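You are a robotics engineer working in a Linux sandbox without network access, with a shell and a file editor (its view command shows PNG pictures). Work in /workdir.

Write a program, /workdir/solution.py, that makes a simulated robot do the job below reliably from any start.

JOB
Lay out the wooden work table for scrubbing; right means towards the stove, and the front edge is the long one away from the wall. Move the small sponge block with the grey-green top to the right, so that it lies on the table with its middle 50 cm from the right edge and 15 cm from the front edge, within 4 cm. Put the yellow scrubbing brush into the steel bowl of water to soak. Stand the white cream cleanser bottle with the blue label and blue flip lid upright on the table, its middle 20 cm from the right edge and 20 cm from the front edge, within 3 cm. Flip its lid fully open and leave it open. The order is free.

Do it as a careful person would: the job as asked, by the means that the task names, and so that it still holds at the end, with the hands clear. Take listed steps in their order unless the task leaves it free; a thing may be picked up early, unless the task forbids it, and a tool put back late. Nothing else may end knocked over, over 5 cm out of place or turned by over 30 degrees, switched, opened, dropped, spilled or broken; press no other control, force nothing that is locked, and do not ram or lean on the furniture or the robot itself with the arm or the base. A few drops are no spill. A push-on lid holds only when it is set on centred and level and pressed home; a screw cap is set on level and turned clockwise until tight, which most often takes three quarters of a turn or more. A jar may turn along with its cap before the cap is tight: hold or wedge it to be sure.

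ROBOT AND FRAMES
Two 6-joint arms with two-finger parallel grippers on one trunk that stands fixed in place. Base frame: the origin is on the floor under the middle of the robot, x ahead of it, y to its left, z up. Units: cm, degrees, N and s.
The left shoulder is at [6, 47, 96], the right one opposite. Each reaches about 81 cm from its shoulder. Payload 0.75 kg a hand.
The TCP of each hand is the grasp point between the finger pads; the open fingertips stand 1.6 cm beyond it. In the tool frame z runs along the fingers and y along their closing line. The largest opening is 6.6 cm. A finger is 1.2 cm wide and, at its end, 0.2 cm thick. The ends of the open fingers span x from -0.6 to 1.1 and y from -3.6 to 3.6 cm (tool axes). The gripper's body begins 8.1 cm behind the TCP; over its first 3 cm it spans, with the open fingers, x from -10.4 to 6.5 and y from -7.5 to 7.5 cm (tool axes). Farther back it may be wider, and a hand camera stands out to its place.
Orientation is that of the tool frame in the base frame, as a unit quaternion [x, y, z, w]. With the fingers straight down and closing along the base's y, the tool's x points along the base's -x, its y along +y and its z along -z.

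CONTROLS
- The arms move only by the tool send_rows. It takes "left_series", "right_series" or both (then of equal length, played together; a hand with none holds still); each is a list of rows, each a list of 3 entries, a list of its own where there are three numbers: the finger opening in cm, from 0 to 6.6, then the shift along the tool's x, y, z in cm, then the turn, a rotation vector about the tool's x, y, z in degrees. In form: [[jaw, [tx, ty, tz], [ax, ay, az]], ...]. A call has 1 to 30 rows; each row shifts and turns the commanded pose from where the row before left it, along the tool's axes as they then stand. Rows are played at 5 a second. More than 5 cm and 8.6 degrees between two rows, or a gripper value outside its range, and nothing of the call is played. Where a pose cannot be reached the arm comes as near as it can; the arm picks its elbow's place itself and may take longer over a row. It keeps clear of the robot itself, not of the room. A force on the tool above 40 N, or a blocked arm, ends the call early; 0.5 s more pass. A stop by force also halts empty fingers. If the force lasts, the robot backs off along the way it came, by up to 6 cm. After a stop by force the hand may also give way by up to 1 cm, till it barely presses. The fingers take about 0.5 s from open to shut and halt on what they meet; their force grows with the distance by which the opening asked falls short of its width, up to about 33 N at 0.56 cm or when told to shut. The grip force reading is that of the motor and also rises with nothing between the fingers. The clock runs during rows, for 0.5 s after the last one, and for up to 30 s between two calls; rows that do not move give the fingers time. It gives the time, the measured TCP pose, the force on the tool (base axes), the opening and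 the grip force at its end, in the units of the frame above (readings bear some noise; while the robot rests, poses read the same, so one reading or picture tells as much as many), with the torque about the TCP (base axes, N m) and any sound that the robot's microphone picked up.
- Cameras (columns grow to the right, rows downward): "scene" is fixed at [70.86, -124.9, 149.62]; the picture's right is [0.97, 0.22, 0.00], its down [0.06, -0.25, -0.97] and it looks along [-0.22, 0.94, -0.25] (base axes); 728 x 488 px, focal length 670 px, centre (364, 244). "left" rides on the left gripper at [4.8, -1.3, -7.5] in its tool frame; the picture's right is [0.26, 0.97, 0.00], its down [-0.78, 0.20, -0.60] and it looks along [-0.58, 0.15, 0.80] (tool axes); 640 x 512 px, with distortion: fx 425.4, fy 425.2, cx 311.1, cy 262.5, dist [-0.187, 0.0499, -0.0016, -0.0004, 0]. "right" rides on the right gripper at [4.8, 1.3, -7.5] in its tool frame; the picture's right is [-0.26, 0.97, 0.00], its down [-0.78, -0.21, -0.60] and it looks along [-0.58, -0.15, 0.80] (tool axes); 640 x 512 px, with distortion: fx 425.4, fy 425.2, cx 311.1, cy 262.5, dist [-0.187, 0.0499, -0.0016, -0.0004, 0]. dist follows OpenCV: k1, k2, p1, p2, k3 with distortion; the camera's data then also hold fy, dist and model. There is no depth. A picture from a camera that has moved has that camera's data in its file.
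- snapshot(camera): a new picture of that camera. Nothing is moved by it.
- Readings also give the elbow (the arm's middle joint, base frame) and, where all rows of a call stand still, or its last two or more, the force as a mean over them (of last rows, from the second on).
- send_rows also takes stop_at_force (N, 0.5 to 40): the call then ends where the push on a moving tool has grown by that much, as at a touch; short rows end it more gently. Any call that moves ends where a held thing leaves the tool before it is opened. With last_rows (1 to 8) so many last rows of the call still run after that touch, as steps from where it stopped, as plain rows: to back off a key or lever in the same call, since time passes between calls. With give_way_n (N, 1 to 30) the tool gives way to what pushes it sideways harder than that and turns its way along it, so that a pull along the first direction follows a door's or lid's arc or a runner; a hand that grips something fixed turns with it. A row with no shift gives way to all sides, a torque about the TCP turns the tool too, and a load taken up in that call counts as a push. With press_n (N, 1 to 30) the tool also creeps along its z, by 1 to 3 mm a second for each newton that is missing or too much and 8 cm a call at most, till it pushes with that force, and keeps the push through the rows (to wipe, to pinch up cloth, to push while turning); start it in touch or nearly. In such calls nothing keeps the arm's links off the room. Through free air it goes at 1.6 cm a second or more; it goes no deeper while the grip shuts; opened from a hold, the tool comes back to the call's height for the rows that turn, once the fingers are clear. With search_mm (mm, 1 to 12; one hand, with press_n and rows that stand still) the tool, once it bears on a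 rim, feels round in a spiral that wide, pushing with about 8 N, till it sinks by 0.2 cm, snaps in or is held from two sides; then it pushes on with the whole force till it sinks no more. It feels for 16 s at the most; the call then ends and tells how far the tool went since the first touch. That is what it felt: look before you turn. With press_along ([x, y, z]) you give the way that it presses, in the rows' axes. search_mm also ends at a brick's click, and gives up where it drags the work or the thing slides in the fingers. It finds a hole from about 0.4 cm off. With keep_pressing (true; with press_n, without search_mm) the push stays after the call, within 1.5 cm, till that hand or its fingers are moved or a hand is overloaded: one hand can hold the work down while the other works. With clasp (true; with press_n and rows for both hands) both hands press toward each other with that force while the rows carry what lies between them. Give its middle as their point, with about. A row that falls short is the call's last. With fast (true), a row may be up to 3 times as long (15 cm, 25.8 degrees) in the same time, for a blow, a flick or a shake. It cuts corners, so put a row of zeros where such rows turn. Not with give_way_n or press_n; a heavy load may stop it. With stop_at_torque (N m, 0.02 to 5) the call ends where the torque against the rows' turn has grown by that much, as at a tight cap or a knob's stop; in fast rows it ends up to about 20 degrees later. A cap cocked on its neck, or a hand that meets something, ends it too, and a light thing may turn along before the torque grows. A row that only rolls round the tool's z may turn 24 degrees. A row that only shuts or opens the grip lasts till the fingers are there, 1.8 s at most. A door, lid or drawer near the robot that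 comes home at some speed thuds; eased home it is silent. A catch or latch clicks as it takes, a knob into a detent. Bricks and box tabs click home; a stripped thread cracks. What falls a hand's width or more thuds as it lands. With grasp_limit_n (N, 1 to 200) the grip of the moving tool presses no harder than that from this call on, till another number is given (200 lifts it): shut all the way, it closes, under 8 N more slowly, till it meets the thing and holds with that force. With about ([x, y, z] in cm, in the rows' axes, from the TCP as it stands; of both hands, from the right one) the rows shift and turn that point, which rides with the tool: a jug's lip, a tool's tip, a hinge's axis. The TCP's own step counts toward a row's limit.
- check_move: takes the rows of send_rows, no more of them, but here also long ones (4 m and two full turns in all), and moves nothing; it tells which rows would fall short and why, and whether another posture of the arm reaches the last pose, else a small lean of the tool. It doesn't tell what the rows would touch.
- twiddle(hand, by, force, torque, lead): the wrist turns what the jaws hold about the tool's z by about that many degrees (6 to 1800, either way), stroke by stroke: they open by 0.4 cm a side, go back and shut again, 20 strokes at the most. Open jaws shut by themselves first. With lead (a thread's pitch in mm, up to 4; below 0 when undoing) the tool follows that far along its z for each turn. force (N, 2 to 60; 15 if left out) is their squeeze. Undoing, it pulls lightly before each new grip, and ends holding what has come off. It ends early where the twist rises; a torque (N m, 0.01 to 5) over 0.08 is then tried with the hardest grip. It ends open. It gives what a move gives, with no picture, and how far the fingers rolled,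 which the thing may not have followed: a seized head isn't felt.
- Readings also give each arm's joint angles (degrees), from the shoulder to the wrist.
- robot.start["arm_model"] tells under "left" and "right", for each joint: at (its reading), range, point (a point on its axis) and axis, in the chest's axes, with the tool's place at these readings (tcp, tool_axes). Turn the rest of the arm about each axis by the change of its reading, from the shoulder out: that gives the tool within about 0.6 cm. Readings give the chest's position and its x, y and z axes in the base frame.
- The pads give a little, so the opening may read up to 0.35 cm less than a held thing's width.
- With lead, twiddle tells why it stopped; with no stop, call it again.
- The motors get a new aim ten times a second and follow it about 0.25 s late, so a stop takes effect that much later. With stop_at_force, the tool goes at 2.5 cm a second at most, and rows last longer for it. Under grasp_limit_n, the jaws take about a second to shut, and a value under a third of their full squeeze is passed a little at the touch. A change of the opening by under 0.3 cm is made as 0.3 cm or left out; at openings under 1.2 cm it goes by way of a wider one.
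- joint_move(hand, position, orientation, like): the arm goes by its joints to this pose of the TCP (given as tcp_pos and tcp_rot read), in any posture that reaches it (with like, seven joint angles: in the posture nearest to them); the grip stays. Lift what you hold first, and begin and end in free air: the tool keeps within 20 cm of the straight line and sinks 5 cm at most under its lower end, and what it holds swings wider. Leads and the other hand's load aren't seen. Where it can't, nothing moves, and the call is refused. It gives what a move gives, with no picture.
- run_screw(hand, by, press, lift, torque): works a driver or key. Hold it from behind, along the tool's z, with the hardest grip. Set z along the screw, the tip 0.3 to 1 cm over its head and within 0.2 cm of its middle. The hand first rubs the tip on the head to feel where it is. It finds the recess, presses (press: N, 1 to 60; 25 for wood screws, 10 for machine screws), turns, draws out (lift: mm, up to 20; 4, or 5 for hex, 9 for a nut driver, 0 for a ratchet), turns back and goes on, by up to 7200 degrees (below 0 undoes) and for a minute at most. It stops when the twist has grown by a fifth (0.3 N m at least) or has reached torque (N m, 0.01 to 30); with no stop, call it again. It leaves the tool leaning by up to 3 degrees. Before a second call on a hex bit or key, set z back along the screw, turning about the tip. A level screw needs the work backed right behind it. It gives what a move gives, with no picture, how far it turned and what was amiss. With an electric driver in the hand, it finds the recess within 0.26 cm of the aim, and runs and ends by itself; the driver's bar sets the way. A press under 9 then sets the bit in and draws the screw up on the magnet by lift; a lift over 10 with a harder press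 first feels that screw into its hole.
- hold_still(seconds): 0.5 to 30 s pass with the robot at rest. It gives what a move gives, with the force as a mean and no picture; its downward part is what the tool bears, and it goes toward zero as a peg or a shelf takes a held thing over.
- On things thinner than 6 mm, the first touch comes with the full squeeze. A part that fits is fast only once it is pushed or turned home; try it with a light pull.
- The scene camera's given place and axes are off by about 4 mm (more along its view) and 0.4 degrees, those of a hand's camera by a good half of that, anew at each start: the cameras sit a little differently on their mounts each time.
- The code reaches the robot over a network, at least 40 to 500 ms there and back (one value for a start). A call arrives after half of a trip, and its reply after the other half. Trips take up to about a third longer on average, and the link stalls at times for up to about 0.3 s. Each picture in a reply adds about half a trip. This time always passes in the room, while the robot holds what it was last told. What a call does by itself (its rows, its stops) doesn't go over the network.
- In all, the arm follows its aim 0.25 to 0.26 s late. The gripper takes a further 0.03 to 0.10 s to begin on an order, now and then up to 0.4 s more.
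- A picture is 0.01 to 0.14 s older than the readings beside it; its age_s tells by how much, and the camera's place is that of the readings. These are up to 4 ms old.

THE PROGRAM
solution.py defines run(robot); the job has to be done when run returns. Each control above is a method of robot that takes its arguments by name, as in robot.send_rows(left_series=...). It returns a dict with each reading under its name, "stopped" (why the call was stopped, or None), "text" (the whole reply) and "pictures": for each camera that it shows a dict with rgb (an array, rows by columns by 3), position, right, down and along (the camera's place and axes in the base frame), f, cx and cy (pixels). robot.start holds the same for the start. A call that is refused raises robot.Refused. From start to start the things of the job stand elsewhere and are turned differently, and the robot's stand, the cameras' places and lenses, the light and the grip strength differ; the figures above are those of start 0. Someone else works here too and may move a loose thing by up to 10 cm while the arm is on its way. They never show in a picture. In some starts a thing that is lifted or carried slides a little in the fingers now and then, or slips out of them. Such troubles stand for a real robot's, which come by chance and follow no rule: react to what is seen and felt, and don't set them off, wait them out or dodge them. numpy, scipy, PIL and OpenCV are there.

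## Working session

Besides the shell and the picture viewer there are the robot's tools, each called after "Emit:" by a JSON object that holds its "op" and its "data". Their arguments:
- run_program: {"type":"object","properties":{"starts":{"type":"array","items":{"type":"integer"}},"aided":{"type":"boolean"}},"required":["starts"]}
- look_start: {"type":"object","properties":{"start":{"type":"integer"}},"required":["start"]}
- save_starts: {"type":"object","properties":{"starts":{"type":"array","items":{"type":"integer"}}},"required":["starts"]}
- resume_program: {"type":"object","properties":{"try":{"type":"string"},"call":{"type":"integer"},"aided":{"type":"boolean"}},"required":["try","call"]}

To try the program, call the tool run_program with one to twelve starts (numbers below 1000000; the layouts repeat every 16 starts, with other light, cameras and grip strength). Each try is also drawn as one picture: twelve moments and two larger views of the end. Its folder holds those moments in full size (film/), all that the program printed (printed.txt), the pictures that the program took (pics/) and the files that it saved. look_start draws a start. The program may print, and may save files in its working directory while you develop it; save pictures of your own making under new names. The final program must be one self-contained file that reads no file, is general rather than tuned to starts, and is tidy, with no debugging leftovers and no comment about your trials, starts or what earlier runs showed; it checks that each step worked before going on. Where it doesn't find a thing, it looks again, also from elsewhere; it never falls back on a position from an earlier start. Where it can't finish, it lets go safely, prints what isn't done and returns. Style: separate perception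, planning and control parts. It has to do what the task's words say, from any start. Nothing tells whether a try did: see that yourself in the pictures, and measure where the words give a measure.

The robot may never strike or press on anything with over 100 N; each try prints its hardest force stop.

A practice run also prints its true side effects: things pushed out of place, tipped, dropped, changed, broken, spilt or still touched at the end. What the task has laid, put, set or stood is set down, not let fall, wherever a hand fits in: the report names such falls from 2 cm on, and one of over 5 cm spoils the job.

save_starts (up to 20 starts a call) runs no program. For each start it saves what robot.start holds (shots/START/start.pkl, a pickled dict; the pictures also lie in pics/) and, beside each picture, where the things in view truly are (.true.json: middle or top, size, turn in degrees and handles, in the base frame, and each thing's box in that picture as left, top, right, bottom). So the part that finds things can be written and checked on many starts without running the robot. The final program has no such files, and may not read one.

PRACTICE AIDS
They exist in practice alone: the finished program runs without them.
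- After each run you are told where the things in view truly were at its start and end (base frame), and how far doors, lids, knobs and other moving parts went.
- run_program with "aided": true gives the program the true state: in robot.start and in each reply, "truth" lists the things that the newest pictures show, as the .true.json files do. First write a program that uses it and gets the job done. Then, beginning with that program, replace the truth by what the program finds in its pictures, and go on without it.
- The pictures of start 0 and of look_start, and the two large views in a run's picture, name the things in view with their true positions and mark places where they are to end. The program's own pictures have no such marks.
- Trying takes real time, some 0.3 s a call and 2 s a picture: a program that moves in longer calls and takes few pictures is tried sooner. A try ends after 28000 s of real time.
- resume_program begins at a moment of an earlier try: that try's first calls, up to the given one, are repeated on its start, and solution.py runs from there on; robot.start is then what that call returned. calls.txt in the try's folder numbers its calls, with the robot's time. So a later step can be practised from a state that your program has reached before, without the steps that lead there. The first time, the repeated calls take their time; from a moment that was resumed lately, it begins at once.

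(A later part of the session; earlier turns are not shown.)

View /workdir/runs/029_start1017/film.png

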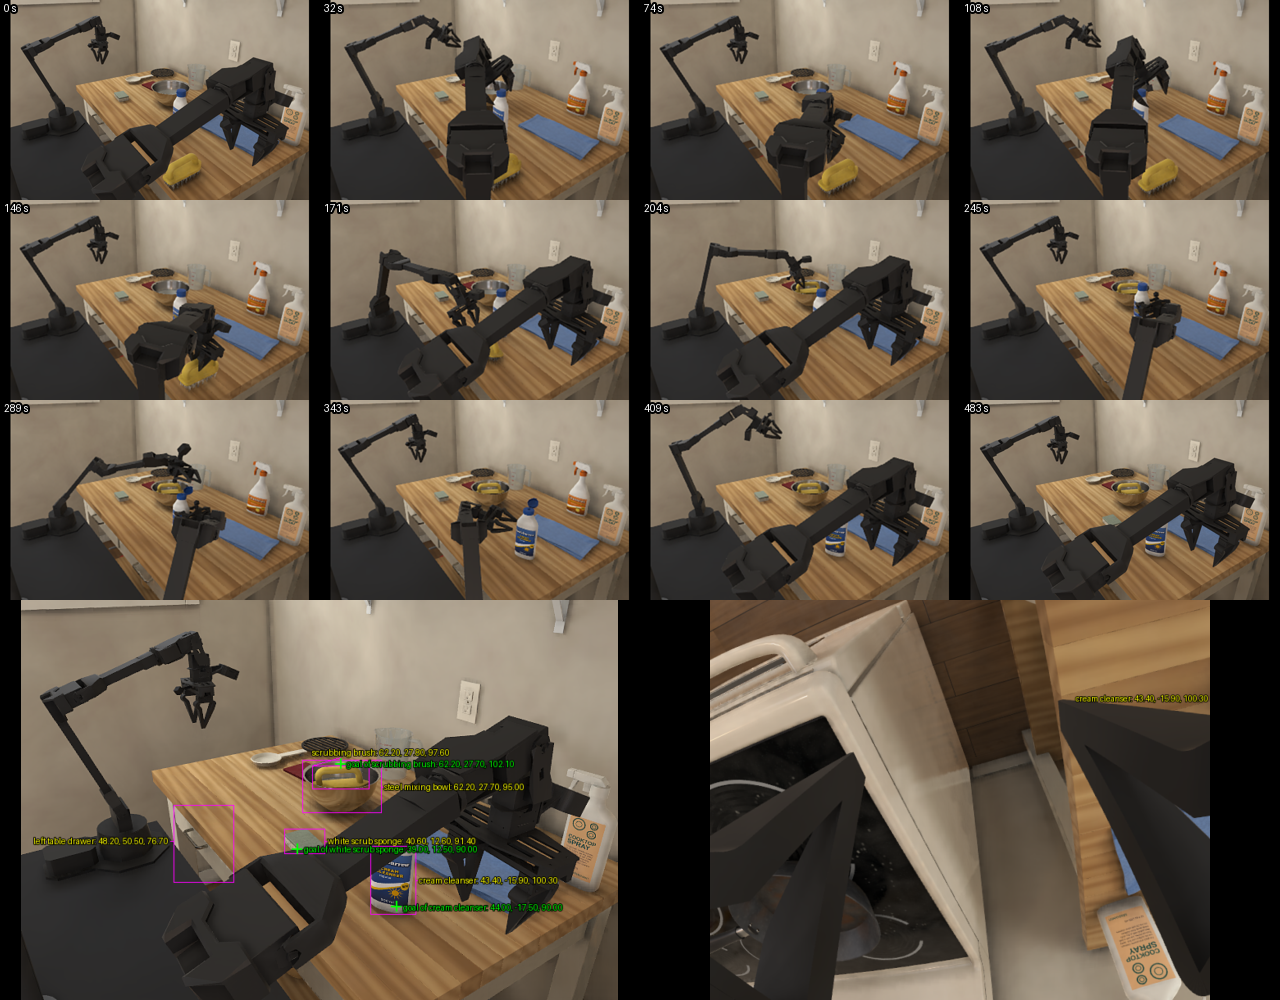

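View /workdir/runs/029_start1021/film.png

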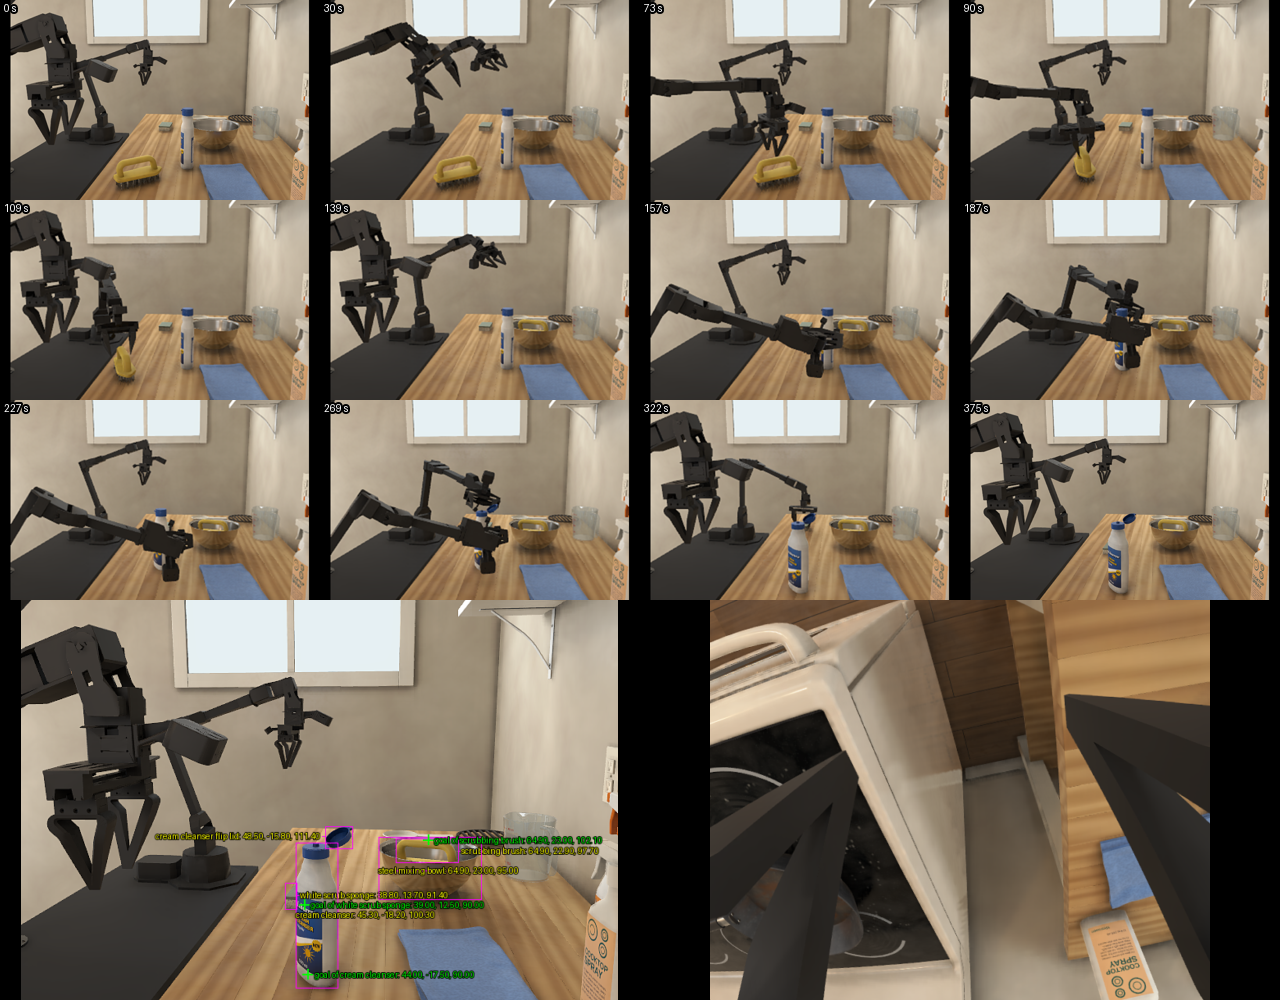

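```bash
cd /workdir; sed -n 520,1000p solution.py
```

```text
    within, beyond = ((view.masks["yellow"] & area).sum() / inside.sum() for area in (inside, around & ~inside))
    return within > 0.05 and beyond < 0.3 * within


def read_cap(view, guess):
    """From a close side view: the bottle's sighting, with the hinge on its true side, and the lid's angle."""
    def drawn(pose, angle):
        """The cap, and the area round it in which it could show."""
        cap, neck, around = (view.draw([apply(pose, part) for part in parts]) for parts in
                             ([COLLAR] + lid_parts(angle), [NECK], [box((-7, 7), (-2, 2), (19, 26))]))
        return cap, around & ~neck & ~view.hidden

    def centred(pose, angle):
        cap = drawn(pose, angle)[0] & ~view.hidden
        blue = view.masks["blue"] & view.draw([apply(pose, box((-7, 7), (-2, 2), (16, 27)))])
        if not (cap.any() and blue.any()):
            return pose
        offset = (np.argwhere(blue).mean(0) - np.argwhere(cap).mean(0))[::-1]
        return shifted(pose, offset @ view.axes[:2] / view.pixels_per_cm(apply(pose, HINGE)))

    def overlap(sighting, angle):
        view.set_skew(sighting.skew)
        (cap, counted), blue = drawn(sighting.pose, angle), view.masks["blue"]
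        view.set_skew(skew)
        unproven = 0.4 * (cap & view.hidden).sum()
        return (cap & blue & counted).sum() / max(((cap | blue) & counted).sum() + unproven, 1)

    def fitted(pose, angle, reach):
        cap = Kind("cap", {"blue": [COLLAR] + lid_parts(angle)}, covers=(NECK,))
        sighting = fit(view, cap, pose, (2, 2, 1, 1.5, 1.5, 0.5), reach)
        sighting.score = overlap(sighting, angle)
        return sighting, angle

    def refined(sighting, _):
        return fitted(sighting.pose, max(range(0, 151, 5), key=lambda angle: overlap(sighting, angle)), 1.0)

    skew = view.skew
    tries = sorted((fitted(centred(guess @ frame(rotation=turn(z=half)), angle), angle, 2.0) for half in (0, 180)
                    for angle in (0, 18, 40, 70, 110, 150)), key=lambda result: -result[0].score)
    return max((refined(*refined(*result)) for result in tries[:3]), key=lambda result: result[0].score)


# ======================================================================================
# Planning
# ======================================================================================

SHOULDERS = {"left": np.array([6.0, 47.0, 96.0]), "right": np.array([6.0, -47.0, 96.0])}
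UPPER_ARM, FOREARM, HAND, ELBOW_OFFSET = 30.594, 30.0, 20.0, 11.31
# Inside the joints' true ranges, and away from the stretched elbow and the stretched wrist.
JOINT_RANGES = np.array([(-110, 110), (-90, 67), (24, 165), (-168, 168), (10, 122), (-172, 172)], float)


def joints_for(side, pose):
    """The joint angles for a tool pose, with the elbow up and the wrist bent forward."""
    wrist = pose[:3, 3] - HAND * pose[:3, 2] - SHOULDERS[side]
    heading, span = heading_of(wrist), np.linalg.norm(wrist)
    at_shoulder, at_elbow = np.degrees(np.arccos(np.clip(
        [(UPPER_ARM ** 2 + span ** 2 - FOREARM ** 2) / (2 * UPPER_ARM * span),
         (UPPER_ARM ** 2 + FOREARM ** 2 - span ** 2) / (2 * UPPER_ARM * FOREARM)], -1, 1)))
    shoulder = np.degrees(np.arccos(wrist[2] / span)) - at_shoulder - ELBOW_OFFSET
    elbow = 180 - at_elbow + ELBOW_OFFSET
    rest = facing(heading, shoulder + elbow - 90).T @ pose[:3, :3]
    return np.array([heading, shoulder, elbow, heading_of(rest[:, 2]), tilt_of(rest), heading_of(rest[2] * [-1, 1, 1])])


def pose_for(side, joints):
    forearm = facing(joints[0], joints[1] + joints[2] - 90)
    upper_arm = facing(joints[0], joints[1] + ELBOW_OFFSET - 90)
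    tool = forearm @ turn(z=joints[3]) @ turn(y=joints[4]) @ turn(z=joints[5])
    return frame(SHOULDERS[side] + UPPER_ARM * upper_arm[:, 2] + FOREARM * forearm[:, 2] + HAND * tool[:, 2], tool)


def comfort(side, pose):
    """1 where every joint has room to spare at a pose, falling to 0 and below at the limit of reach."""
    joints = joints_for(side, pose)
    spare = np.minimum(joints - JOINT_RANGES[:, 0], JOINT_RANGES[:, 1] - joints)
    off_axis = apart(pose @ frame([0, 0, -HAND]), frame(SHOULDERS[side]))
    return min(1.0, (spare / [20, 10, 45, 20, 15, 12]).min(), off_axis / 8 - 1)


def arc(side, start, end):
    """Poses along the way on which all joints turn evenly."""
    first, last = joints_for(side, start), joints_for(side, end)
    count = int(np.abs((last - first) / [1.5, 1.5, 2, 4, 3, 4]).max()) + 2
    return [pose_for(side, joints) for joints in np.linspace(first, last, count)]


AMPLE = 4.5  # more clearance than this is no gain
BODY_POINTS = skin(GRIPPER_PARTS, 2.0)
HAND_POINTS = np.r_[BODY_POINTS, skin(finger_parts(FULL_OPENING), 1.5)]


class Room:
    """The table and the known things on it."""

    def __init__(self, clouds):
        self.tree = cKDTree(np.concatenate([np.zeros((1, 3)), *clouds]))

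    def clearance(self, poses, points):
        cloud = np.concatenate([apply(pose, points) for pose in poses])
        return min(self.tree.query(cloud, distance_upper_bound=AMPLE)[0].min(),
                   cloud[:, 2].min() - TABLE_HEIGHT + 2.0, AMPLE)

    def ease(self, side, poses):
        """0 to 1: how easily the hand takes up these poses."""
        spare = min(comfort(side, pose) for pose in poses)
        return 0.0 if spare <= 0 else np.sqrt(spare) * np.clip((self.clearance(poses, HAND_POINTS) - 0.8) / 1.7, 0, 1)


def route(side, start, goal, room, points, laden=False):
    """A way between two poses: direct if that is clear, else drawn in, drawn back or raised; or None.

    A load is kept low and near the straight line, so that it has no long way to fall.
    """
    def aside(pose, inward, back, rise):
        return shifted(pose, [-back, 0, rise] - inward * turn(z=joints_for(side, pose)[0])[:, 0])

    def leg(a, b):
        return line(a, b) if laden and min(comfort(side, pose) for pose in line(a, b)) > 0 else arc(side, a, b)

    def ways():
        for back, rise, inward in itertools.product((0, 7, 14), (0, 6, 14, 24), (0, 5, 10) if laden else (0, 8, 16)):
            stops = [start, aside(start, inward, back, rise), aside(goal, inward, back, rise), goal]
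            if not (back or rise or inward) or min(comfort(side, pose) for pose in stops[1:3]) > 0.15:
                yield [pose for a, b in zip(stops, stops[1:]) for pose in leg(a, b)]

    def margin(path, enough):
        """By how much a path keeps a clearance. Near an end that lies in a tight spot, less is asked."""
        return min(room.clearance([pose], points) + 0.4
                   - min(enough, *(gap + 0.2 * separation(end, pose)[0] for end, gap in ends)) for pose in path[::2])

    ends = [(pose, room.clearance([pose], points)) for pose in (start, goal)]
    best, best_margin = None, -np.inf
    for path in ways():
        path_margin = margin(path, 3.5 if laden else AMPLE)
        if path_margin > best_margin + 0.3:
            best, best_margin = path, path_margin
        if best_margin >= 0:
            break
    return best if margin(best, 1.5) > -0.3 else None


# From a grip to where the hand's camera has the thing well in view.
LOOKOUT, BOTTLE_LOOKOUT = frame([7.5, 0, -12]), frame([10, 0, -13])


def best_of(options):
    """The worthiest of some options, each (worth, grip, goal). One without worth is no option."""
    return max((option for option in options if option[0] > 0), key=lambda option: option[0], default=(0.0, None, None))


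def grips_on(kind, pitches, leans=(0,)):
    """Grips that close across a thing's length, as tool poses in its own frame, each with its worth."""
    grips, tree = [], cKDTree(kind.solid)
    for hold, heading, pitch, lean, roll in itertools.product(kind.holds, (0, 180), pitches, leans, (0, 180)):
        grip = hold @ frame(rotation=turn(x=lean) @ facing(heading, pitch, roll))
        body = apply(grip, BODY_POINTS)
        gap = tree.query(body)[0].min()
        if (roll == 0 or pitch < 90) and body[:, 2].min() > 3.5 and gap > 1.5:
            flaws = abs(lean) / 80, (90 - pitch) / 250, apart(hold, kind.holds[0]) / 40, roll / 600, max(4 - gap, 0) / 6
            grips.append((1 - sum(flaws), grip))
    return grips


def placings(side, grips, goals, rise, room):
    """Each grip with the best of some goals for it to come down on from a height: (worth, grip, goal)."""
    def ease(tool):
        return room.ease(side, [tool, shifted(tool, rise * UP)])

    options = [best_of((grip_worth * goal_worth * ease(goal @ grip), grip, goal) for goal_worth, goal in goals)
               for grip_worth, grip in grips]
    return [option for option in options if option[0] > 0]


def best_pick(side, pose, options, room):
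    """The best of some placings for taking a thing up from a pose, with no long roll between: (worth, grip, goal)."""
    return best_of((worth * room.ease(side, [pose @ grip, pose @ grip @ LOOKOUT]), grip, goal)
                   for worth, grip, goal in options
                   if abs(joints_for(side, pose @ grip)[5] - joints_for(side, goal @ grip)[5]) < 180)


def sidling(side, tool, room):
    """The way into a grip with little play. One finger comes down wide of the thing and nudges it, which
    leaves all the play to the other finger as the hand rights itself."""
    def way(sign):
        tip = frame([0, sign * FULL_OPENING / 2, 1.6])
        return [tool @ frame([0, sign * aside, -above]) @ tip @ frame(rotation=turn(x=sign * lean)) @ np.linalg.inv(tip)
                for aside, above, lean in ((1.0, 3.0, 25), (1.0, 0.2, 25), (-1.2, 0.2, 25), (-2.0, 0.0, 0))]

    return max(way(1), way(-1), key=lambda poses: room.ease(side, poses))


def sponge_goals(place, heading, room):
    """Poses for the sponge at a place, or just beside it where that is crowded, each with its worth."""
    goals = []
    for angle, (x, y) in itertools.product(range(-180, 180, 15), [(0, 0), *oval(0, 1.3, 1.3, count=6)[:, :2]]):
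        goal = on_table(place[0] + x, place[1] + y, heading + angle)
        spare = min(room.clearance([shifted(goal, 2.8 * UP)], SPONGE.solid) / 3.5, 1)
        goals.append((spare * (1 - abs(angle) / 900 - np.hypot(x, y) / 8), goal))
    return goals


def handover_spots(corner, kind, options, room):
    """Free places between the arms for the brush, each worth as much as the left hand's best pick from there."""
    spots = []
    for depth, y in itertools.product((9, 13, 17), (-10, -3, 4)):
        x = corner[0, 3] + depth
        for off in (0, -18, 18, 180, 162, 198):
            spot = on_table(x, y, heading_of([x, y] - SHOULDERS["left"][:2]) + off)
            if room.clearance([shifted(spot, 3 * UP)], kind.solid) > 3.5:
                spots.append((best_pick("left", spot, options, room)[0], spot))
    return spots


def peeking(side, view, tool, above, bowl, room, points):
    """A pose near another from which a hand sees much of the bowl's rim, past all that hides its view now."""
    def worth(pose):
        in_sight = view.sample("table", apply(tool @ np.linalg.inv(pose) @ bowl, RIM[None]))[1].mean()
        feasible = comfort(side, pose) > 0.15 and room.clearance([pose], points) > 2
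        return feasible * (1 + min(in_sight, 0.6) - np.dot(separation(above, pose), (0.003, 0.001)))

    outward = turn(z=joints_for(side, above)[0])[:, 0]
    return max((frame(above[:3, 3] - back * outward + rise * UP, turn(z=swing) @ above[:3, :3])
                for back, rise, swing in itertools.product((0, 6, 12, 18), (2, 7, 12), range(-60, 61, 15))), key=worth)


def overhead(side, place, room):
    """A pose from which a hand's camera looks steeply down on a place, or None."""
    options = []
    for heading, (worth, pitch, roll) in itertools.product(
            range(-180, 180, 15), ((1.0, 55, 165), (1.0, 55, -165), (0.8, 40, 165), (0.8, 40, -165), (0.6, 90, 0))):
        pose = frame(place + 3 * UP, facing(heading, pitch, roll)) @ frame([13, 0, -22])
        options.append((worth * room.ease(side, [pose]), pose, None))
    return best_of(options)[1]


def over_bowl(bowl):
    """A pose from which the left hand's camera has the whole bowl in view."""
    heading = heading_of(bowl[:3, 3] - SHOULDERS["left"])
    return on_table(*bowl[:2, 3], heading) @ frame([-17, 0, 36], facing(0, 35, -165))


def bottle_grip(side, pose, room):
    """The easiest grip from the side across the bottle's flat faces, or None."""
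    grips = [frame([0, 0, 12.5], facing(heading + off, 10, 180))
             for heading, off in itertools.product((90, -90), (0, -5, 5, -10, 10))]
    return best_of((room.ease(side, [pose @ grip, pose @ grip @ BOTTLE_LOOKOUT]), grip, None) for grip in grips)[1]


# Under the full bottle's weight the shoulder's friction is too great for drawing the arm in.
# So the elbow alone lifts the bottle, and the arm's base and its wrist carry it.

def lifted(side, tool, height):
    joints = joints_for(side, tool)
    bent = pose_for(side, joints - [0, 0, np.degrees(height / FOREARM), 0, 0, 0])
    return shifted(tool, apply(bent, [0, 0, -HAND]) - apply(tool, [0, 0, -HAND]))


def sweep(side, tool, place):
    """The level path that takes the tool as near to a place as base and wrist can, and how near that is."""
    shoulder, wrist = SHOULDERS[side], apply(tool, [0, 0, -HAND])

    def arm_to(point):
        return (point - shoulder)[:2]

    def reach(angle):
        return arm_to(apply(swivel(wrist, angle), tool[:3, 3]))

    def miss(angle):
        return abs(np.linalg.norm(reach(angle)) - np.linalg.norm(arm_to(place)))

    angles = [0.0] + [angle for step in (1, -1) for angle in itertools.takewhile(
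        lambda angle: comfort(side, swivel(wrist, angle) @ tool) > 0, step * np.arange(1, 70))]
    at_wrist = min(angles, key=miss)
    at_base = heading_of(arm_to(place)) - heading_of(reach(at_wrist))
    return [swivel(shoulder, share * at_base) @ swivel(wrist, share * at_wrist) @ tool
            for share in np.linspace(0, 1, 30)], miss(at_wrist)


def pivot_before_sweep(side, tool, place):
    """How far to turn the tool on the spot so that a sweep gets it to a place."""
    angles = [0] + [angle for step in (4, -4) for angle in itertools.takewhile(
        lambda angle: comfort(side, swivel(tool[:3, 3], angle) @ tool) > 0.3, step * np.arange(1, 12))]
    return min(angles, key=lambda angle: sweep(side, swivel(tool[:3, 3], angle) @ tool, place)[1] + abs(angle) / 15)


# The way of one finger's upper edge through the flip, as (towards the hinge, above the table): it leans on the
# collar, rises under the tab till it is clear of the spout, and wipes the lid over against its stop.
FLIP_RISE = ((-2.8, 19.85), (-1.0, 19.85), (-0.9, 22.9))
FLIP_WIPE = ((-0.9, 22.9), (0.6, 23.7), (2.2, 23.9), (4.6, 23.5), (4.9, 22.6))


def flip_pose(bottle, heading, across, height, back=0.0):
    """The open hand's pose for that edge. The hand is rolled, so that the edge leads and the rest trails."""
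    leftward = turn(z=heading)[:, 1]
    finger = -np.sign(leftward @ bottle[:3, 0])
    edge = apply(bottle, [0, 0, 20]) - finger * across * leftward + (height - 20) * UP
    return frame(edge, facing(heading, 12, 15 * finger)) @ frame([0.6, -finger * FULL_OPENING / 2, -back])


# ======================================================================================
# Control
# ======================================================================================


class Trouble(Exception):
    """A step went wrong; it may be worth another try."""


class Arm:
    """Moves one hand. The joints have friction, so the command is led ahead of where the tool is to go."""

    def __init__(self, robot, side):
        self.robot, self.side = robot, side
        self.opening = FULL_OPENING
        self.load = 0.0  # the weight that the hand bears, in N
        self.held_width = None  # None while the hand is empty
        self.grip_height = None  # where it took hold
        self.skew = np.eye(3)  # how the hand was last seen to be turned from its reading
        self._note(robot.start)
        self.command = self.pose
        self.astray = True  # the commanded pose is known only roughly

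    @property
    def tool(self):
        """The true pose of the tool, as well as it is known; `pose` is the reading."""
        return frame(self.pose[:3, 3], self.skew @ self.pose[:3, :3])

    def reading_for(self, tool):
        return frame(tool[:3, 3], self.skew.T @ tool[:3, :3])

    def _note(self, reply):
        self.pose = frame(reply[f"{self.side}_tcp_pos"], Rotation.from_quat(reply[f"{self.side}_tcp_rot"]).as_matrix())
        self.width, self.joints = reply[f"{self.side}_gripper_width"], reply[f"{self.side}_joint angles"]

    def _send(self, rows, **options):
        for first in range(0, len(rows), 30):
            reply = self.robot.send_rows(**{f"{self.side}_series": rows[first:first + 30]}, **options)
            self._note(reply)
            if reply["stopped"]:
                return False
        return True

    def _realign(self):
        """Make the robot's commanded pose and the one kept here the same again."""
        with suppress(self.robot.Refused):
            self._note(self.robot.joint_move(
                hand=self.side, position=self.command[:3, 3].tolist(), like=list(self.joints),
                orientation=Rotation.from_matrix(self.command[:3, :3]).as_quat().tolist()))
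        self.astray = False

    def _play(self, commands, pace):
        """Send commanded poses as even rows of at most `pace` cm, and check that arm and load went along."""
        if self.astray:
            self._realign()
        poses = [self.command] + commands
        sizes = [max(*np.divide(separation(a, b), (pace, min(3 * pace, 7.5))), 1e-6) for a, b in zip(poses, commands)]
        along = np.cumsum([0] + sizes)
        rows = []
        for at in np.linspace(0, along[-1], int(along[-1]) + 2)[1:]:
            index = min(np.searchsorted(along, at), len(sizes))
            pose = between(poses[index - 1], poses[index], (at - along[index - 1]) / sizes[index - 1])
            step = np.linalg.inv(self.command) @ pose
            rows.append([self.opening, step[:3, 3].tolist(), rotation_vector(step[:3, :3]).tolist()])
            self.command = pose
        if not self._send(rows) or np.greater(separation(self.pose, self.command), (7, 15)).any():
            self.command, self.astray = self.pose, True
        if self.held_width is not None and self.width < 0.4 * self.held_width:
            self.held_width = None
            raise Trouble("it slipped out of the fingers")
        if self.astray:
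            raise Trouble("the arm is held up")

    def _leads(self, pose):
        """How far each joint trails its command when it turns forward and when it turns back."""
        shoulder = frame(SHOULDERS[self.side])
        burden = 0.044 * apart(pose @ frame([0, 0, -HAND]), shoulder) + 0.003 * self.load * apart(pose, shoulder)
        return (np.array([0.2, 0.25 - 0.15 * self.load, 0.4 - 0.05 * self.load, 0.3, 0.2, 0.25]),
                -np.array([0.2, burden, 0.55 + 0.08 * self.load, 0.3, 0.4, 0.25]))

    def _lead_along(self, path):
        joints = joints_for(self.side, self.pose)
        lead = np.clip(wrapped(joints_for(self.side, self.command) - joints), -5, 5)
        commands = []
        for pose in path:
            goal = joints_for(self.side, pose)
            change, (forward, backward) = wrapped(goal - joints), self._leads(pose)
            lead = np.where(change > 0, np.maximum(lead, np.minimum(lead + 8 * change, forward)),
                            np.minimum(lead, np.maximum(lead + 8 * change, backward)))
            commands.append(pose_for(self.side, goal + lead))
            joints = goal
        return commands

    def follow(self, path, pace=3.0):
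        """Take the reading along a path."""
        self._play(self._lead_along(path), pace)

    def settle(self, target, tolerance):
        """Nudge the tool till its reading is on a pose."""
        for _ in range(4):
            if separation(self.pose, target)[0] > tolerance:
                self.follow([target], 1.5)

    def move(self, tool, pace=2.0, tolerance=0.5):
        """Go in a straight line to a true pose."""
        target = self.reading_for(tool)
        self.follow(line(self.pose, target), pace)
        self.settle(target, tolerance)

    def push_up(self, height):
        """Add to an upward push, bit by bit, till the reading is at a height. Tells whether it got there."""
        for _ in range(4):
            if height - self.pose[2, 3] > 0.3:
                self.follow([shifted(self.pose, min(height - self.pose[2, 3], 0.8) * UP)], 0.5)
        return height - self.pose[2, 3] < 0.6

    def lower(self, floor, raised=lambda pose, rise: shifted(pose, rise * UP)):
        """Step down till something bears the load, which shows in steps that fall short, or to a least height."""
        shortfall = 0.0
        while self.pose[2, 3] > floor + 0.2 and shortfall < 0.7:
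            aim = raised(self.pose, -0.5)
            self.follow([aim], 0.7)
            shortfall = max(shortfall + self.pose[2, 3] - aim[2, 3], 0.0)
        self.rest()

    def back_off(self, distance):
        self.move(self.tool @ frame([0, 0, -distance]), tolerance=1.5)

    def rest(self, load=0.0):
        """Ease the command to where no joint strains against its friction under a load, so that none creeps."""
        self.load = load
        midway = np.mean(self._leads(self.pose), axis=0)
        self._play([pose_for(self.side, joints_for(self.side, self.pose) + midway)], 1.5)

    def open(self):
        self.opening, self.held_width, self.load = FULL_OPENING, None, 0.0
        self._send([[self.opening, [0, 0, 0], [0, 0, 0]]] * 3)

    def close(self, force, widths):
        """Grip with a force, and check that what is between the fingers has a fitting width."""
        self.opening = 0.0
        self._send([[0.0, [0, 0, 0], [0, 0, 0]]] * 4, grasp_limit_n=force)
        if not widths[0] < self.width < widths[1]:
            raise Trouble("the fingers missed it")
        self.held_width, self.grip_height = self.width, self.pose[2, 3]

    def picture(self):
        return self.robot.snapshot(camera=self.side)["pictures"][self.side]


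# ======================================================================================
# The job
# ======================================================================================

# Goals in the frame of the table's front right corner: from the front edge, from the right edge.
SPONGE_GOAL, BOTTLE_GOAL = frame([15, 50, 0]), frame([20, 20, 0])
OVERVIEW = frame([6.2, 3.8, 43.7], facing(36, 41, 169))  # in that frame: shows the corner and the bottle's goal
GRAIN_HEADING = 87.9  # of the table top's grain, in that frame
FLIP_SPOT = np.array([44.0, -3.0, TABLE_HEIGHT])  # where both hands reach the bottle with ease
BOTTLE_WEIGHT = 6.0
SOAKING_HEIGHT, OVER_RIM = 3.3, 10.0  # where the brush rests in the bowl, and how far above that it clears the rim
BRUSH_PITCHES, SPONGE_PITCHES = (90, 75, 60, 50, 42), (90, 75, 62)  # how steeply the fingers may point down
SURE, LIKELY, POSSIBLE = 0.7, 0.5, 0.25  # scores of sightings
ATTEMPTS = 5

HOME = {"left": frame([30, 47, 116], facing(0, 90)), "right": frame([30, -47, 116], facing(0, 90))}
VIEWPOINTS = {"left": [frame([44, 30, 130], facing(-25, 35, -165)), frame([36, 46, 126], facing(0, 50, -165)),
                       frame([30, 18, 130], facing(-55, 38, -165))],
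              "right": [frame([38, -22, 130], facing(38, 35, 165)), frame([28, -20, 128], facing(60, 42, 165)),
                        frame([34, -45, 127], facing(47, 33, -160))]}


class Thing:
    def __init__(self, side, *kinds):
        self.side = side  # the hand that looks for it first
        self.kinds, self.kind = kinds, kinds[0]  # the ways in which it may be found, and the one in which it was
        self.pose = None  # where it was last seen or put; None while it is in a hand
        self.sure = False  # whether it can be taken to be there still
        self.done = False  # whether a look has shown it as the job wants it

    @property
```

```bash
cd /workdir; sed -n 1000,1400p solution.py
```

```text
    @property
    def place(self):
        return self.pose[:3, 3]

    def seek_in(self, view):
        """Take on the best sighting in a view if it is a sure one. Gives the place where it may be, or None."""
        found = [(detect(view, kind), kind) for kind in self.kinds]
        sighting, kind = max(found, key=lambda pair: pair[0].score)
        self.sure = sighting.score > SURE
        if self.sure:
            self.kind, self.pose = kind, sighting.pose
        return sighting.pose[:3, 3] if sighting.score > POSSIBLE else None


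class Job:
    def __init__(self, robot):
        self.left, self.right = Arm(robot, "left"), Arm(robot, "right")
        self.arms = {"left": self.left, "right": self.right}
        self.brush = Thing("right", brush_kind(0), brush_kind(106), brush_kind(-106))
        self.bottle = Thing("right", bottle_kind(0))
        self.bowl, self.sponge = Thing("left", BOWL), Thing("left", SPONGE)
        self.things = (self.brush, self.bottle, self.bowl, self.sponge)
        self.troubles = (Trouble, robot.Refused)
        self.grain = View(robot.start["pictures"]["scene"]).grain()
        self.heading = heading_of(self.grain) - GRAIN_HEADING
        self.tints = {}
        self.corner = None
        self.doubted_bowl = None  # where the bowl was thought to be when a look past the brush didn't bear that out
        self.lid_open = False
        self.bottle_miss = None  # from its goal to where it stands, if that has just been measured

    # ---- looking ---------------------------------------------------------------------

    def look(self, arm, close=False):
        """A view from a hand. Close to a thing, the hand's skew is taken over from the view before."""
        view = View(arm.picture(), self.tints.get(arm.side), arm.pose, arm.width)
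        if close:
            view.set_skew(arm.skew)
            view.doubt = 1.0
        else:
            view.align_with_grain(self.grain, turn(z=joints_for(arm.side, arm.pose)[0])[:, 1])
            arm.skew, self.tints[arm.side] = view.skew, view.tint
        return view

    def search(self, needed, others=()):
        """Look from one viewpoint after another for things that aren't known."""
        for own_hand, index, arm in itertools.product((True, False), range(3), self.arms.values()):
            wanted = [thing for thing in dict.fromkeys((needed, *others))
                      if not thing.sure and not thing.done and (thing.side == arm.side) == own_hand]
            if wanted and arm.held_width is None:
                self.travel(arm, VIEWPOINTS[arm.side][index])
                view = self.look(arm)
                for thing, place in [(thing, thing.seek_in(view)) for thing in wanted]:
                    if place is not None and (len(thing.kinds) > 1 or not thing.sure):
                        self.look_closer(arm, thing, place)
        if not needed.sure:
            raise Trouble(f"the {needed.kind.name} is not in sight")

    def look_closer(self, arm, thing, place):
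        """From afar a thing may be half hidden, and it can't be told which way up it lies."""
        pose = overhead(arm.side, place, self.room())
        if pose is not None:
            self.travel(arm, pose)
            thing.seek_in(self.look(arm))

    def confirm(self, arm, thing, view):
        """Measure a thing anew, near where it is thought to be."""
        sighting = find_near(view, thing.kind, thing.pose)
        if sighting.score < LIKELY or apart(sighting.pose, thing.pose) > 5:
            raise Trouble(f"the {thing.kind.name} is not where it was")
        thing.pose, arm.skew = sighting.pose, sighting.skew

    def refine(self, arm, thing):
        """From close by only part of a thing shows: a fair match bears out its pose, and a good one corrects it."""
        sighting = fit(self.look(arm, close=True), thing.kind, thing.pose, CLOSE, 1.5)
        if sighting.score < POSSIBLE or apart(sighting.pose, thing.pose) > 2.5:
            raise Trouble(f"the {thing.kind.name} has moved")
        if sighting.score > SURE:
            thing.pose, arm.skew = sighting.pose, sighting.skew

    def table_corner(self):
        """The table's front right corner: found from afar, then measured from close by."""
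        arm = self.right
        for x, y in ((38, -26), (44, -36), (36, -16)):
            if self.corner is None:
                self.travel(arm, frame([x, y, 119], facing(-95, 90)))
                rough = find_corner(self.look(arm), self.heading)
                if rough is not None:
                    self.travel(arm, rough @ frame([6, 6, 15], facing(-95, 90)))
                    fine = find_corner(self.look(arm, close=True), self.heading)
                    self.corner = fine if fine is not None and apart(fine, rough) < 4 else None
        if self.corner is None:
            raise Trouble("the table's corner is not in sight")
        return self.corner

    # ---- moving ----------------------------------------------------------------------

    def room(self, without=None):
        return Room([apply(thing.pose, thing.kind.solid) for thing in self.things
                     if thing.pose is not None and thing is not without])

    def travel(self, arm, goal, cargo=np.zeros((0, 3))):
        """Swing a hand, with the points of what it carries, to a pose."""
        path = route(arm.side, arm.pose, goal, self.room(), np.r_[HAND_POINTS, cargo], laden=len(cargo) > 0)
        if path is None:
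            raise Trouble("there is no clear way")
        arm.follow(path, 2.0 if len(cargo) else 4.0)
        arm.settle(goal, 1.2)

    def park(self, arm):
        if separation(arm.pose, HOME[arm.side])[0] > 3:
            self.travel(arm, HOME[arm.side])

    def close_in(self, arm, thing, grip, lookout, gap):
        """Bring the open fingers to a gap short of their grip, measuring the thing anew at each stage."""
        self.park(self.right if arm is self.left else self.left)
        thing.pose = on_table(*thing.place[:2], heading_of(thing.pose[:, 0]))
        self.travel(arm, thing.pose @ grip @ lookout)
        self.confirm(arm, thing, self.look(arm))
        arm.move(thing.pose @ grip @ frame([0, 0, -gap]), 2.0, 0.5)
        self.refine(arm, thing)
        arm.move(thing.pose @ grip @ frame([0, 0, -gap]), 1.0, 0.4)

    def lift(self, arm, thing, force, widths):
        thing.pose, thing.sure = None, False
        arm.close(force, widths)
        arm.move(shifted(arm.tool, 2.8 * UP), 1.0, 0.6)

    def carry(self, arm, thing, grip, tool):
        self.travel(arm, arm.reading_for(tool), apply(np.linalg.inv(grip), thing.kind.solid))

    def set_down(self, arm, thing, grip, goal, rise=2.8):
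        """Come down on a goal from above, till the thing rests, and let go."""
        self.carry(arm, thing, grip, shifted(goal @ grip, rise * UP))
        arm.move(shifted(goal @ grip, 2.0 * UP), 1.2, 0.7)
        arm.lower((goal @ grip)[2, 3] - 0.8)
        arm.open()
        thing.pose, thing.sure = goal, True
        arm.back_off(7)

    def recover(self):
        """Let go of all on the table and draw the hands back. Nothing is taken to be where it was."""
        for thing in self.things:
            thing.sure = False
        for arm in self.arms.values():
            with suppress(*self.troubles):
                if arm.held_width is not None:
                    arm.lower(arm.grip_height - 0.8)
            with suppress(*self.troubles):
                if arm.opening < FULL_OPENING:
                    arm.open()
                if arm.pose[2, 3] < TABLE_HEIGHT + 24:
                    arm.back_off(9)

    # ---- the brush -------------------------------------------------------------------

    def brush_soaks(self):
        self.search(self.bowl, (self.sponge,))
        self.travel(self.left, over_bowl(self.bowl.pose))
        view = self.look(self.left)
        self.confirm(self.left, self.bowl, view)
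        return brush_in(view, self.bowl.pose)

    def soak_brush(self):
        arm, brush, bowl = self.left, self.brush, self.bowl
        self.search(brush, self.things)
        if apart(brush.pose, bowl.pose) < 9:
            raise Trouble("the brush is at the bowl, but doesn't show inside it")
        room = self.room(brush)
        grips = grips_on(brush.kind, BRUSH_PITCHES)  # a leaning grip would cant it, and it would roll over in the bowl
        goals = [(worth, frame(bowl.place + (SOAKING_HEIGHT + short) * UP, turn(z=heading)))
                 for worth, short in ((1.0, 0.0), (0.3, 2.0)) for heading in range(0, 360, 12)]
        options = placings("left", grips, goals, OVER_RIM, room)
        spots = handover_spots(self.table_corner(), brush.kind, options, room)
        if best_pick("left", brush.pose, options, room)[0] < 0.55 * best_of(spots)[0]:
            self.hand_brush_over(spots, room)
        _, grip, goal = best_pick("left", brush.pose, options, room)
        if grip is None:
            raise Trouble("the left hand can't take the brush to the bowl")
        origin = self.take_brush(arm, grip)
        seen_anew = self.doubted_bowl is not None and apart(self.doubted_bowl, bowl.pose) < 2
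        if not seen_anew and not self.bowl_stayed(grip, shifted(goal @ grip, OVER_RIM * UP)):
            self.doubted_bowl = bowl.pose
            self.set_down(arm, brush, grip, origin)
            raise Trouble("the bowl is not where it was")
        self.set_down(arm, brush, grip, goal, OVER_RIM)
        brush.sure = False

    def take_brush(self, arm, grip):
        self.close_in(arm, self.brush, grip, LOOKOUT, 4.5)
        origin = self.brush.pose
        arm.move(origin @ grip, 1.0, 0.5)
        self.lift(arm, self.brush, 25, (1.5, 4.6))
        return origin

    def hand_brush_over(self, spots, room):
        """The hand that can do it best puts the brush where the left one can take it well."""
        grips = grips_on(self.brush.kind, BRUSH_PITCHES, (0, -12, 12, -24, 24))
        picks = {side: best_pick(side, self.brush.pose, placings(side, grips, spots, 2.8, room), room)
                 for side in self.arms}
        side = max(picks, key=lambda side: picks[side][0])
        _, grip, spot = picks[side]
        if grip is not None:
            self.take_brush(self.arms[side], grip)
            self.set_down(self.arms[side], self.brush, grip, spot)

    def bowl_stayed(self, grip, above):
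        """Carry the brush near to a pose above the bowl, and look past it at the rim."""
        def look_past():
            view = self.look(arm, close=True)
            view.hide([apply(arm.tool, cargo)], "yellow")
            return view

        arm, cargo = self.left, apply(np.linalg.inv(grip), self.brush.kind.solid)
        self.carry(arm, self.brush, grip, peeking(
            "left", look_past(), arm.tool, above, self.bowl.pose, self.room(), np.r_[HAND_POINTS, cargo]))
        view = look_past()
        view.doubt = 2.0
        sighting = find_near(view, BOWL, self.bowl.pose)
        return sighting.score > POSSIBLE and apart(sighting.pose, self.bowl.pose) < 3.2

    # ---- the bottle ------------------------------------------------------------------

    def bottle_stands(self):
        """Its distance from the table's edges is measured within one picture, where the arm's errors cancel."""
        self.bottle_miss = None
        self.search(self.bottle)
        if not self.lid_open or apart(self.bottle.pose, self.table_corner() @ BOTTLE_GOAL) > 7:
            return False
        self.travel(self.right, self.corner @ OVERVIEW)
        view = self.look(self.right)
        self.confirm(self.right, self.bottle, view)
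        view.set_skew(self.right.skew)
        corner = find_corner(view, self.heading)
        if corner is not None and apart(corner, self.corner) < 4:
            self.corner = corner
        self.bottle_miss = self.bottle.place - (self.corner @ BOTTLE_GOAL)[:3, 3]
        return np.linalg.norm(self.bottle_miss[:2]) < 2.1

    def stand_bottle(self):
        arm, bottle = self.right, self.bottle
        self.search(bottle, self.things)
        goal, room = (self.table_corner() @ BOTTLE_GOAL)[:3, 3], self.room(bottle)
        grip = bottle_grip("right", bottle.pose, room)
        if grip is None:
            raise Trouble("the right hand can't get at the bottle")
        self.close_in(arm, bottle, grip, BOTTLE_LOOKOUT, 6.5)
        arm.move(bottle.pose @ grip, 1.0, 0.4)
        self.grip_bottle()
        if self.bottle_miss is not None:
            goal = arm.pose[:3, 3] - self.bottle_miss
        if not self.lid_open:
            self.carry_bottle(FLIP_SPOT, 3.0)
            self.flip_lid()
        self.carry_bottle(goal, 0.8)
        arm.open()
        arm.back_off(9)

    def grip_bottle(self):
        self.right.close(33, (4.0, 5.2))
        self.right.rest()

    def carry_bottle(self, place, tolerance):
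        """Take the held bottle, just clear of the table, to a place, and stand it there."""
        arm, bottle = self.right, self.bottle
        for _ in range(2):
            if apart(arm.pose, frame(place)) < tolerance:
                return
            askew = heading_of(bottle.pose[:, 0]) - heading_of(arm.pose[:, 2])
            cargo = apply(np.linalg.inv(arm.pose) @ on_table(*arm.pose[:2, 3]), oval(1, 4, 4))
            if self.room(bottle).clearance(sweep("right", arm.pose, place)[0], np.r_[HAND_POINTS, cargo]) < 0.5:
                raise Trouble("something is in the bottle's way")
            pivot = pivot_before_sweep("right", arm.pose, place)
            if pivot:
                arm.follow([swivel(arm.pose[:3, 3], angle) @ arm.pose for angle in np.linspace(0, pivot, 12)], 1.0)
            up = lifted("right", arm.pose, arm.grip_height + 2.8 - arm.pose[2, 3])
            arm.rest(BOTTLE_WEIGHT)
            arm.follow(line(arm.pose, up), 0.7)
            arm.settle(up, 0.6)
            risen = arm.pose[2, 3] - arm.grip_height + 0.4
            level_path, _ = sweep("right", lifted("right", arm.pose, -risen), place)
            path = [lifted("right", pose, risen) for pose in level_path]
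            arm.follow(path, 1.2)
            arm.settle(path[-1], 0.5)
            arm.follow([lifted("right", arm.pose, -0.8)], 0.5)
            arm.lower(arm.grip_height - 1.0, partial(lifted, "right"))
            arm.grip_height = arm.pose[2, 3]
            bottle.pose = on_table(*arm.pose[:2, 3], heading_of(arm.pose[:, 2]) + askew)

    def flip_lid(self):
        """With the bottle held, one finger of the left hand rises under the tab and wipes the lid over."""
        def at(across, height, back=0.0):
            return flip_pose(self.bottle.pose, heading, across, height, back)

        def stroke(points):
            poses = [arm.reading_for(at(*point)) for point in points]
            arm.follow([pose for a, b in zip(poses, poses[1:]) for pose in line(a, b)], 0.5)
            return poses[-1][2, 3]

        arm, upright, rise = self.left, self.right.pose, np.array(FLIP_RISE)
        opposite = heading_of(self.right.tool[:3, 2]) - 180
        heading = np.clip(-85, opposite - 18, opposite + 18)
        self.travel(arm, at(*rise[0], 9))
        arm.skew = np.eye(3)
        for _ in range(3):
            if self.lid_is_open():
                break
            arm.move(at(*rise[0], 4.5), 1.5, 0.4)
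            if self.lid_is_open():
                arm.back_off(5)
                break
            arm.move(at(*rise[0]), 1.0, 0.3)
            if arm.push_up(stroke(rise)):
                stroke(FLIP_WIPE)
                arm.move(at(4.0, 27.5), 1.0, 1.0)
                rise[1:, 0] += 0.3  # should it have missed the tab, the next stroke leans in harder
            else:
                arm.move(at(*rise[0]), 1.0, 1.0)
                rise[:2, 1] += 0.3  # should it have caught under the collar, the next one begins higher
            arm.back_off(9)
            arm.move(at(*rise[0], 9), 2.0, 1.0)
            self.right.open()  # lets the bottle right itself
            self.right.settle(upright, 0.3)
            self.grip_bottle()
        else:
            self.lid_is_open()
        self.park(arm)
        if not self.lid_open:
            raise Trouble("the lid doesn't come open")

    def lid_is_open(self):
        """Measure the held bottle's cap and its lid from the left hand."""
        view = self.look(self.left, close=True)
        view.doubt = 2.5
        sighting, angle = read_cap(view, self.bottle.pose)
        if sighting.score < LIKELY:
            raise Trouble("the cap is not in sight")
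        pads = self.right.tool[:3, 1] * np.sign(self.right.tool[:3, 1] @ sighting.pose[:3, 0])
        cap = frame(apply(sighting.pose, [0, 0, 20]), turn(z=heading_of(pads)))
        self.bottle.kind, self.bottle.pose, self.left.skew = bottle_kind(angle), shifted(cap, -20 * UP), sighting.skew
        self.bottle.kinds = (self.bottle.kind,)
        self.lid_open = angle >= 140 and sighting.score > SURE
        return self.lid_open

    # ---- the sponge ------------------------------------------------------------------

    def sponge_lies(self):
        self.search(self.sponge)
        goal = self.table_corner() @ SPONGE_GOAL
        if apart(self.sponge.pose, goal) > 6:
            return False
        self.travel(self.left, frame(goal[:3, 3] + 2.2 * UP, facing(-45, 75)) @ LOOKOUT)
        self.confirm(self.left, self.sponge, self.look(self.left))
        return apart(self.sponge.pose, goal) < 2.6

    def move_sponge(self):
        arm, sponge = self.left, self.sponge
        self.search(sponge, self.things)
        room, place = self.room(sponge), (self.table_corner() @ SPONGE_GOAL)[:2, 3]
        grips = grips_on(SPONGE, SPONGE_PITCHES)
        goals = sponge_goals(place, heading_of(sponge.pose[:, 0]), room)
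        _, grip, goal = best_pick("left", sponge.pose, placings("left", grips, goals, 2.8, room), room)
        if grip is None:
            raise Trouble("the left hand can't take the sponge")
        self.close_in(arm, sponge, grip, LOOKOUT, 4.0)
        for pose in sidling("left", sponge.pose @ grip, room):
            arm.move(pose, 0.8, 0.5)
        self.lift(arm, sponge, 6, (3.0, 6.2))
        self.set_down(arm, sponge, grip, goal)

    # ---- all of it -------------------------------------------------------------------

    def achieve(self, thing, is_done, act):
        """Act, and act again after any trouble, till a look shows that a step is done."""
        thing.done = False
        for attempts_left in range(ATTEMPTS, -1, -1):
            try:
                thing.done = is_done()
                if thing.done or not attempts_left:
                    return
                act()
            except self.troubles as trouble:
                print(f"{thing.kind.name}: {trouble}")
                self.recover()

    def work(self):
        """Do the steps, then go over them once more. Gives what is left undone."""
        steps = {"the brush is not in the bowl": (self.brush, self.brush_soaks, self.soak_brush),
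                 "the bottle does not stand open in its place": (self.bottle, self.bottle_stands, self.stand_bottle),
                 "the sponge is not in its place": (self.sponge, self.sponge_lies, self.move_sponge)}
        for step in 2 * list(steps.values()):
            self.achieve(*step)
        for arm in self.arms.values():
            with suppress(*self.troubles):
                self.park(arm)
        return [words for words, (thing, _, _) in steps.items() if not thing.done]


def run(robot):
    undone = Job(robot).work()
    print("Not done: " + "; ".join(undone) if undone else "The table is laid out.")
```

```bash
cd /workdir/runs; ls 029_start1021; cat 029_start1021/printed.txt; cut -c1-220 029_start1021/calls.txt | sed -n 75,150p
```

```text
calls.txt
film
film.png
pics
printed.txt
solution.py
bottle: the arm is held up
The table is laid out.
75 160.7 s send_rows
76 162.2 s send_rows
77 163.2 s send_rows
78 164.2 s send_rows
79 166.4 s send_rows
80 168.8 s send_rows
81 169.9 s send_rows
82 170.7 s send_rows
83 171.5 s send_rows
84 172.2 s send_rows
85 175.8 s send_rows
86 175.8 s snapshot
87 179.6 s send_rows
88 180.8 s send_rows
89 181.5 s send_rows
90 181.6 s snapshot
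91 186.7 s send_rows
92 187.8 s send_rows
93 188.6 s send_rows
94 189.4 s send_rows
95 190.1 s send_rows
96 191.2 s send_rows
97 192.4 s send_rows
98 193.3 s send_rows
99 194.3 s send_rows
100 196.6 s send_rows
101 198.1 s send_rows
102 201.9 s send_rows
103 202.9 s send_rows
104 203.0 s snapshot
105 206.8 s joint_move
106 212.8 s send_rows
107 212.9 s snapshot
108 215.5 s send_rows
109 215.6 s snapshot
110 220.5 s send_rows
111 223.4 s send_rows
112 223.5 s snapshot
113 227.2 s send_rows
114 228.1 s send_rows
115 228.2 s snapshot
116 229.4 s send_rows
117 231.8 s send_rows
118 232.8 s send_rows
119 234.3 s send_rows
120 235.3 s send_rows
121 239.1 s send_rows
122 239.1 s snapshot
123 242.7 s send_rows
124 243.7 s send_rows
125 244.4 s send_rows
126 244.5 s snapshot
127 248.7 s send_rows
128 249.7 s send_rows
129 250.4 s send_rows
130 251.2 s send_rows
131 255.8 s send_rows
132 256.5 s send_rows
133 261.1 s send_rows
134 263.5 s send_rows
135 264.2 s send_rows
136 266.0 s send_rows
137 267.9 s send_rows
138 269.3 s send_rows
139 270.8 s send_rows
140 271.6 s send_rows
141 271.6 s snapshot
142 277.9 s send_rows
143 278.9 s send_rows
144 280.5 s send_rows
145 281.2 s send_rows
146 284.8 s send_rows
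147 286.0 s send_rows
148 287.0 s send_rows
149 287.9 s send_rows
150 288.7 s send_rows
```

```bash
cd /workdir/runs; cut -c1-220 029_start1017/calls.txt | sed -n 100,185p; ls 029_start1017/pics 029_start1017/film| head -120
```

```text
100 250.1 s send_rows
101 251.3 s send_rows
102 252.3 s send_rows
103 253.2 s send_rows
104 257.0 s send_rows
105 258.2 s send_rows
106 258.5 s snapshot
107 262.4 s send_rows
108 263.6 s send_rows
109 264.6 s send_rows
110 265.6 s send_rows
111 265.8 s snapshot
112 270.6 s send_rows
113 272.0 s send_rows
114 273.0 s send_rows
115 273.9 s send_rows
116 278.9 s send_rows
117 280.1 s send_rows
118 281.1 s send_rows
119 286.1 s send_rows
120 288.9 s send_rows
121 290.0 s send_rows
122 291.8 s send_rows
123 293.8 s send_rows
124 295.3 s send_rows
125 297.1 s send_rows
126 298.1 s send_rows
127 298.3 s snapshot
128 304.8 s send_rows
129 306.0 s send_rows
130 307.9 s send_rows
131 309.1 s send_rows
132 312.7 s send_rows
133 314.3 s send_rows
134 315.5 s send_rows
135 316.6 s send_rows
136 317.6 s send_rows
137 318.6 s send_rows
138 320.1 s send_rows
139 321.9 s send_rows
140 326.1 s send_rows
141 326.4 s snapshot
142 335.8 s send_rows
143 338.5 s send_rows
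144 338.8 s snapshot
145 343.2 s send_rows
146 344.4 s send_rows
147 344.6 s snapshot
148 346.1 s send_rows
149 348.2 s send_rows
150 350.0 s send_rows
151 350.9 s send_rows
152 352.2 s send_rows
153 353.9 s send_rows
154 355.3 s send_rows
155 356.7 s send_rows
156 357.9 s send_rows
157 359.0 s send_rows
158 360.0 s send_rows
159 361.1 s send_rows
160 362.1 s send_rows
161 364.5 s send_rows
162 366.2 s send_rows
163 367.9 s send_rows
164 368.8 s send_rows
165 370.0 s send_rows
166 371.2 s send_rows
167 372.1 s send_rows
168 379.0 s send_rows
169 383.2 s send_rows
170 384.6 s send_rows
171 385.5 s send_rows
172 386.6 s joint_move
173 387.8 s send_rows
174 388.0 s snapshot
175 393.4 s send_rows
176 393.6 s snapshot
177 401.0 s send_rows
178 401.2 s snapshot
179 402.8 s send_rows
180 403.0 s snapshot
181 409.4 s send_rows
182 412.5 s send_rows
183 412.8 s snapshot
184 415.4 s send_rows
185 415.6 s snapshot
029_start1017/film:
00_0s.png
01_32s.png
02_74s.png
03_108s.png
04_146s.png
05_171s.png
06_204s.png
07_245s.png
08_289s.png
09_343s.png
10_409s.png
11_483s.png

029_start1017/pics:
000_left.json
000_left.png
000_right.json
000_right.png
000_scene.json
000_scene.png
004_left.json
004_left.png
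006_left.json
006_left.png
010_right.json
010_right.png
014_right.json
014_right.png
018_right.json
018_right.png
020_right.json
020_right.png
024_right.json
024_right.png
027_right.json
027_right.png
031_left.json
031_left.png
033_left.json
033_left.png
036_right.json
036_right.png
040_right.json
040_right.png
044_right.json
044_right.png
047_right.json
047_right.png
066_left.json
066_left.png
071_left.json
071_left.png
081_left.json
081_left.png
084_left.json
084_left.png
101_left.json
101_left.png
104_right.json
104_right.png
107_right.json
107_right.png
128_left.json
128_left.png
133_left.json
133_left.png
151_left.json
151_left.png
167_right.json
167_right.png
170_right.json
170_right.png
174_right.json
174_right.png
203_right.json
203_right.png
205_right.json
205_right.png
207_left.json
207_left.png
209_left.json
209_left.png
213_left.json
213_left.png
215_left.json
215_left.png
237_left.json
237_left.png
240_left.json
240_left.png
242_right.json
242_right.png
244_left.json
244_left.png
```

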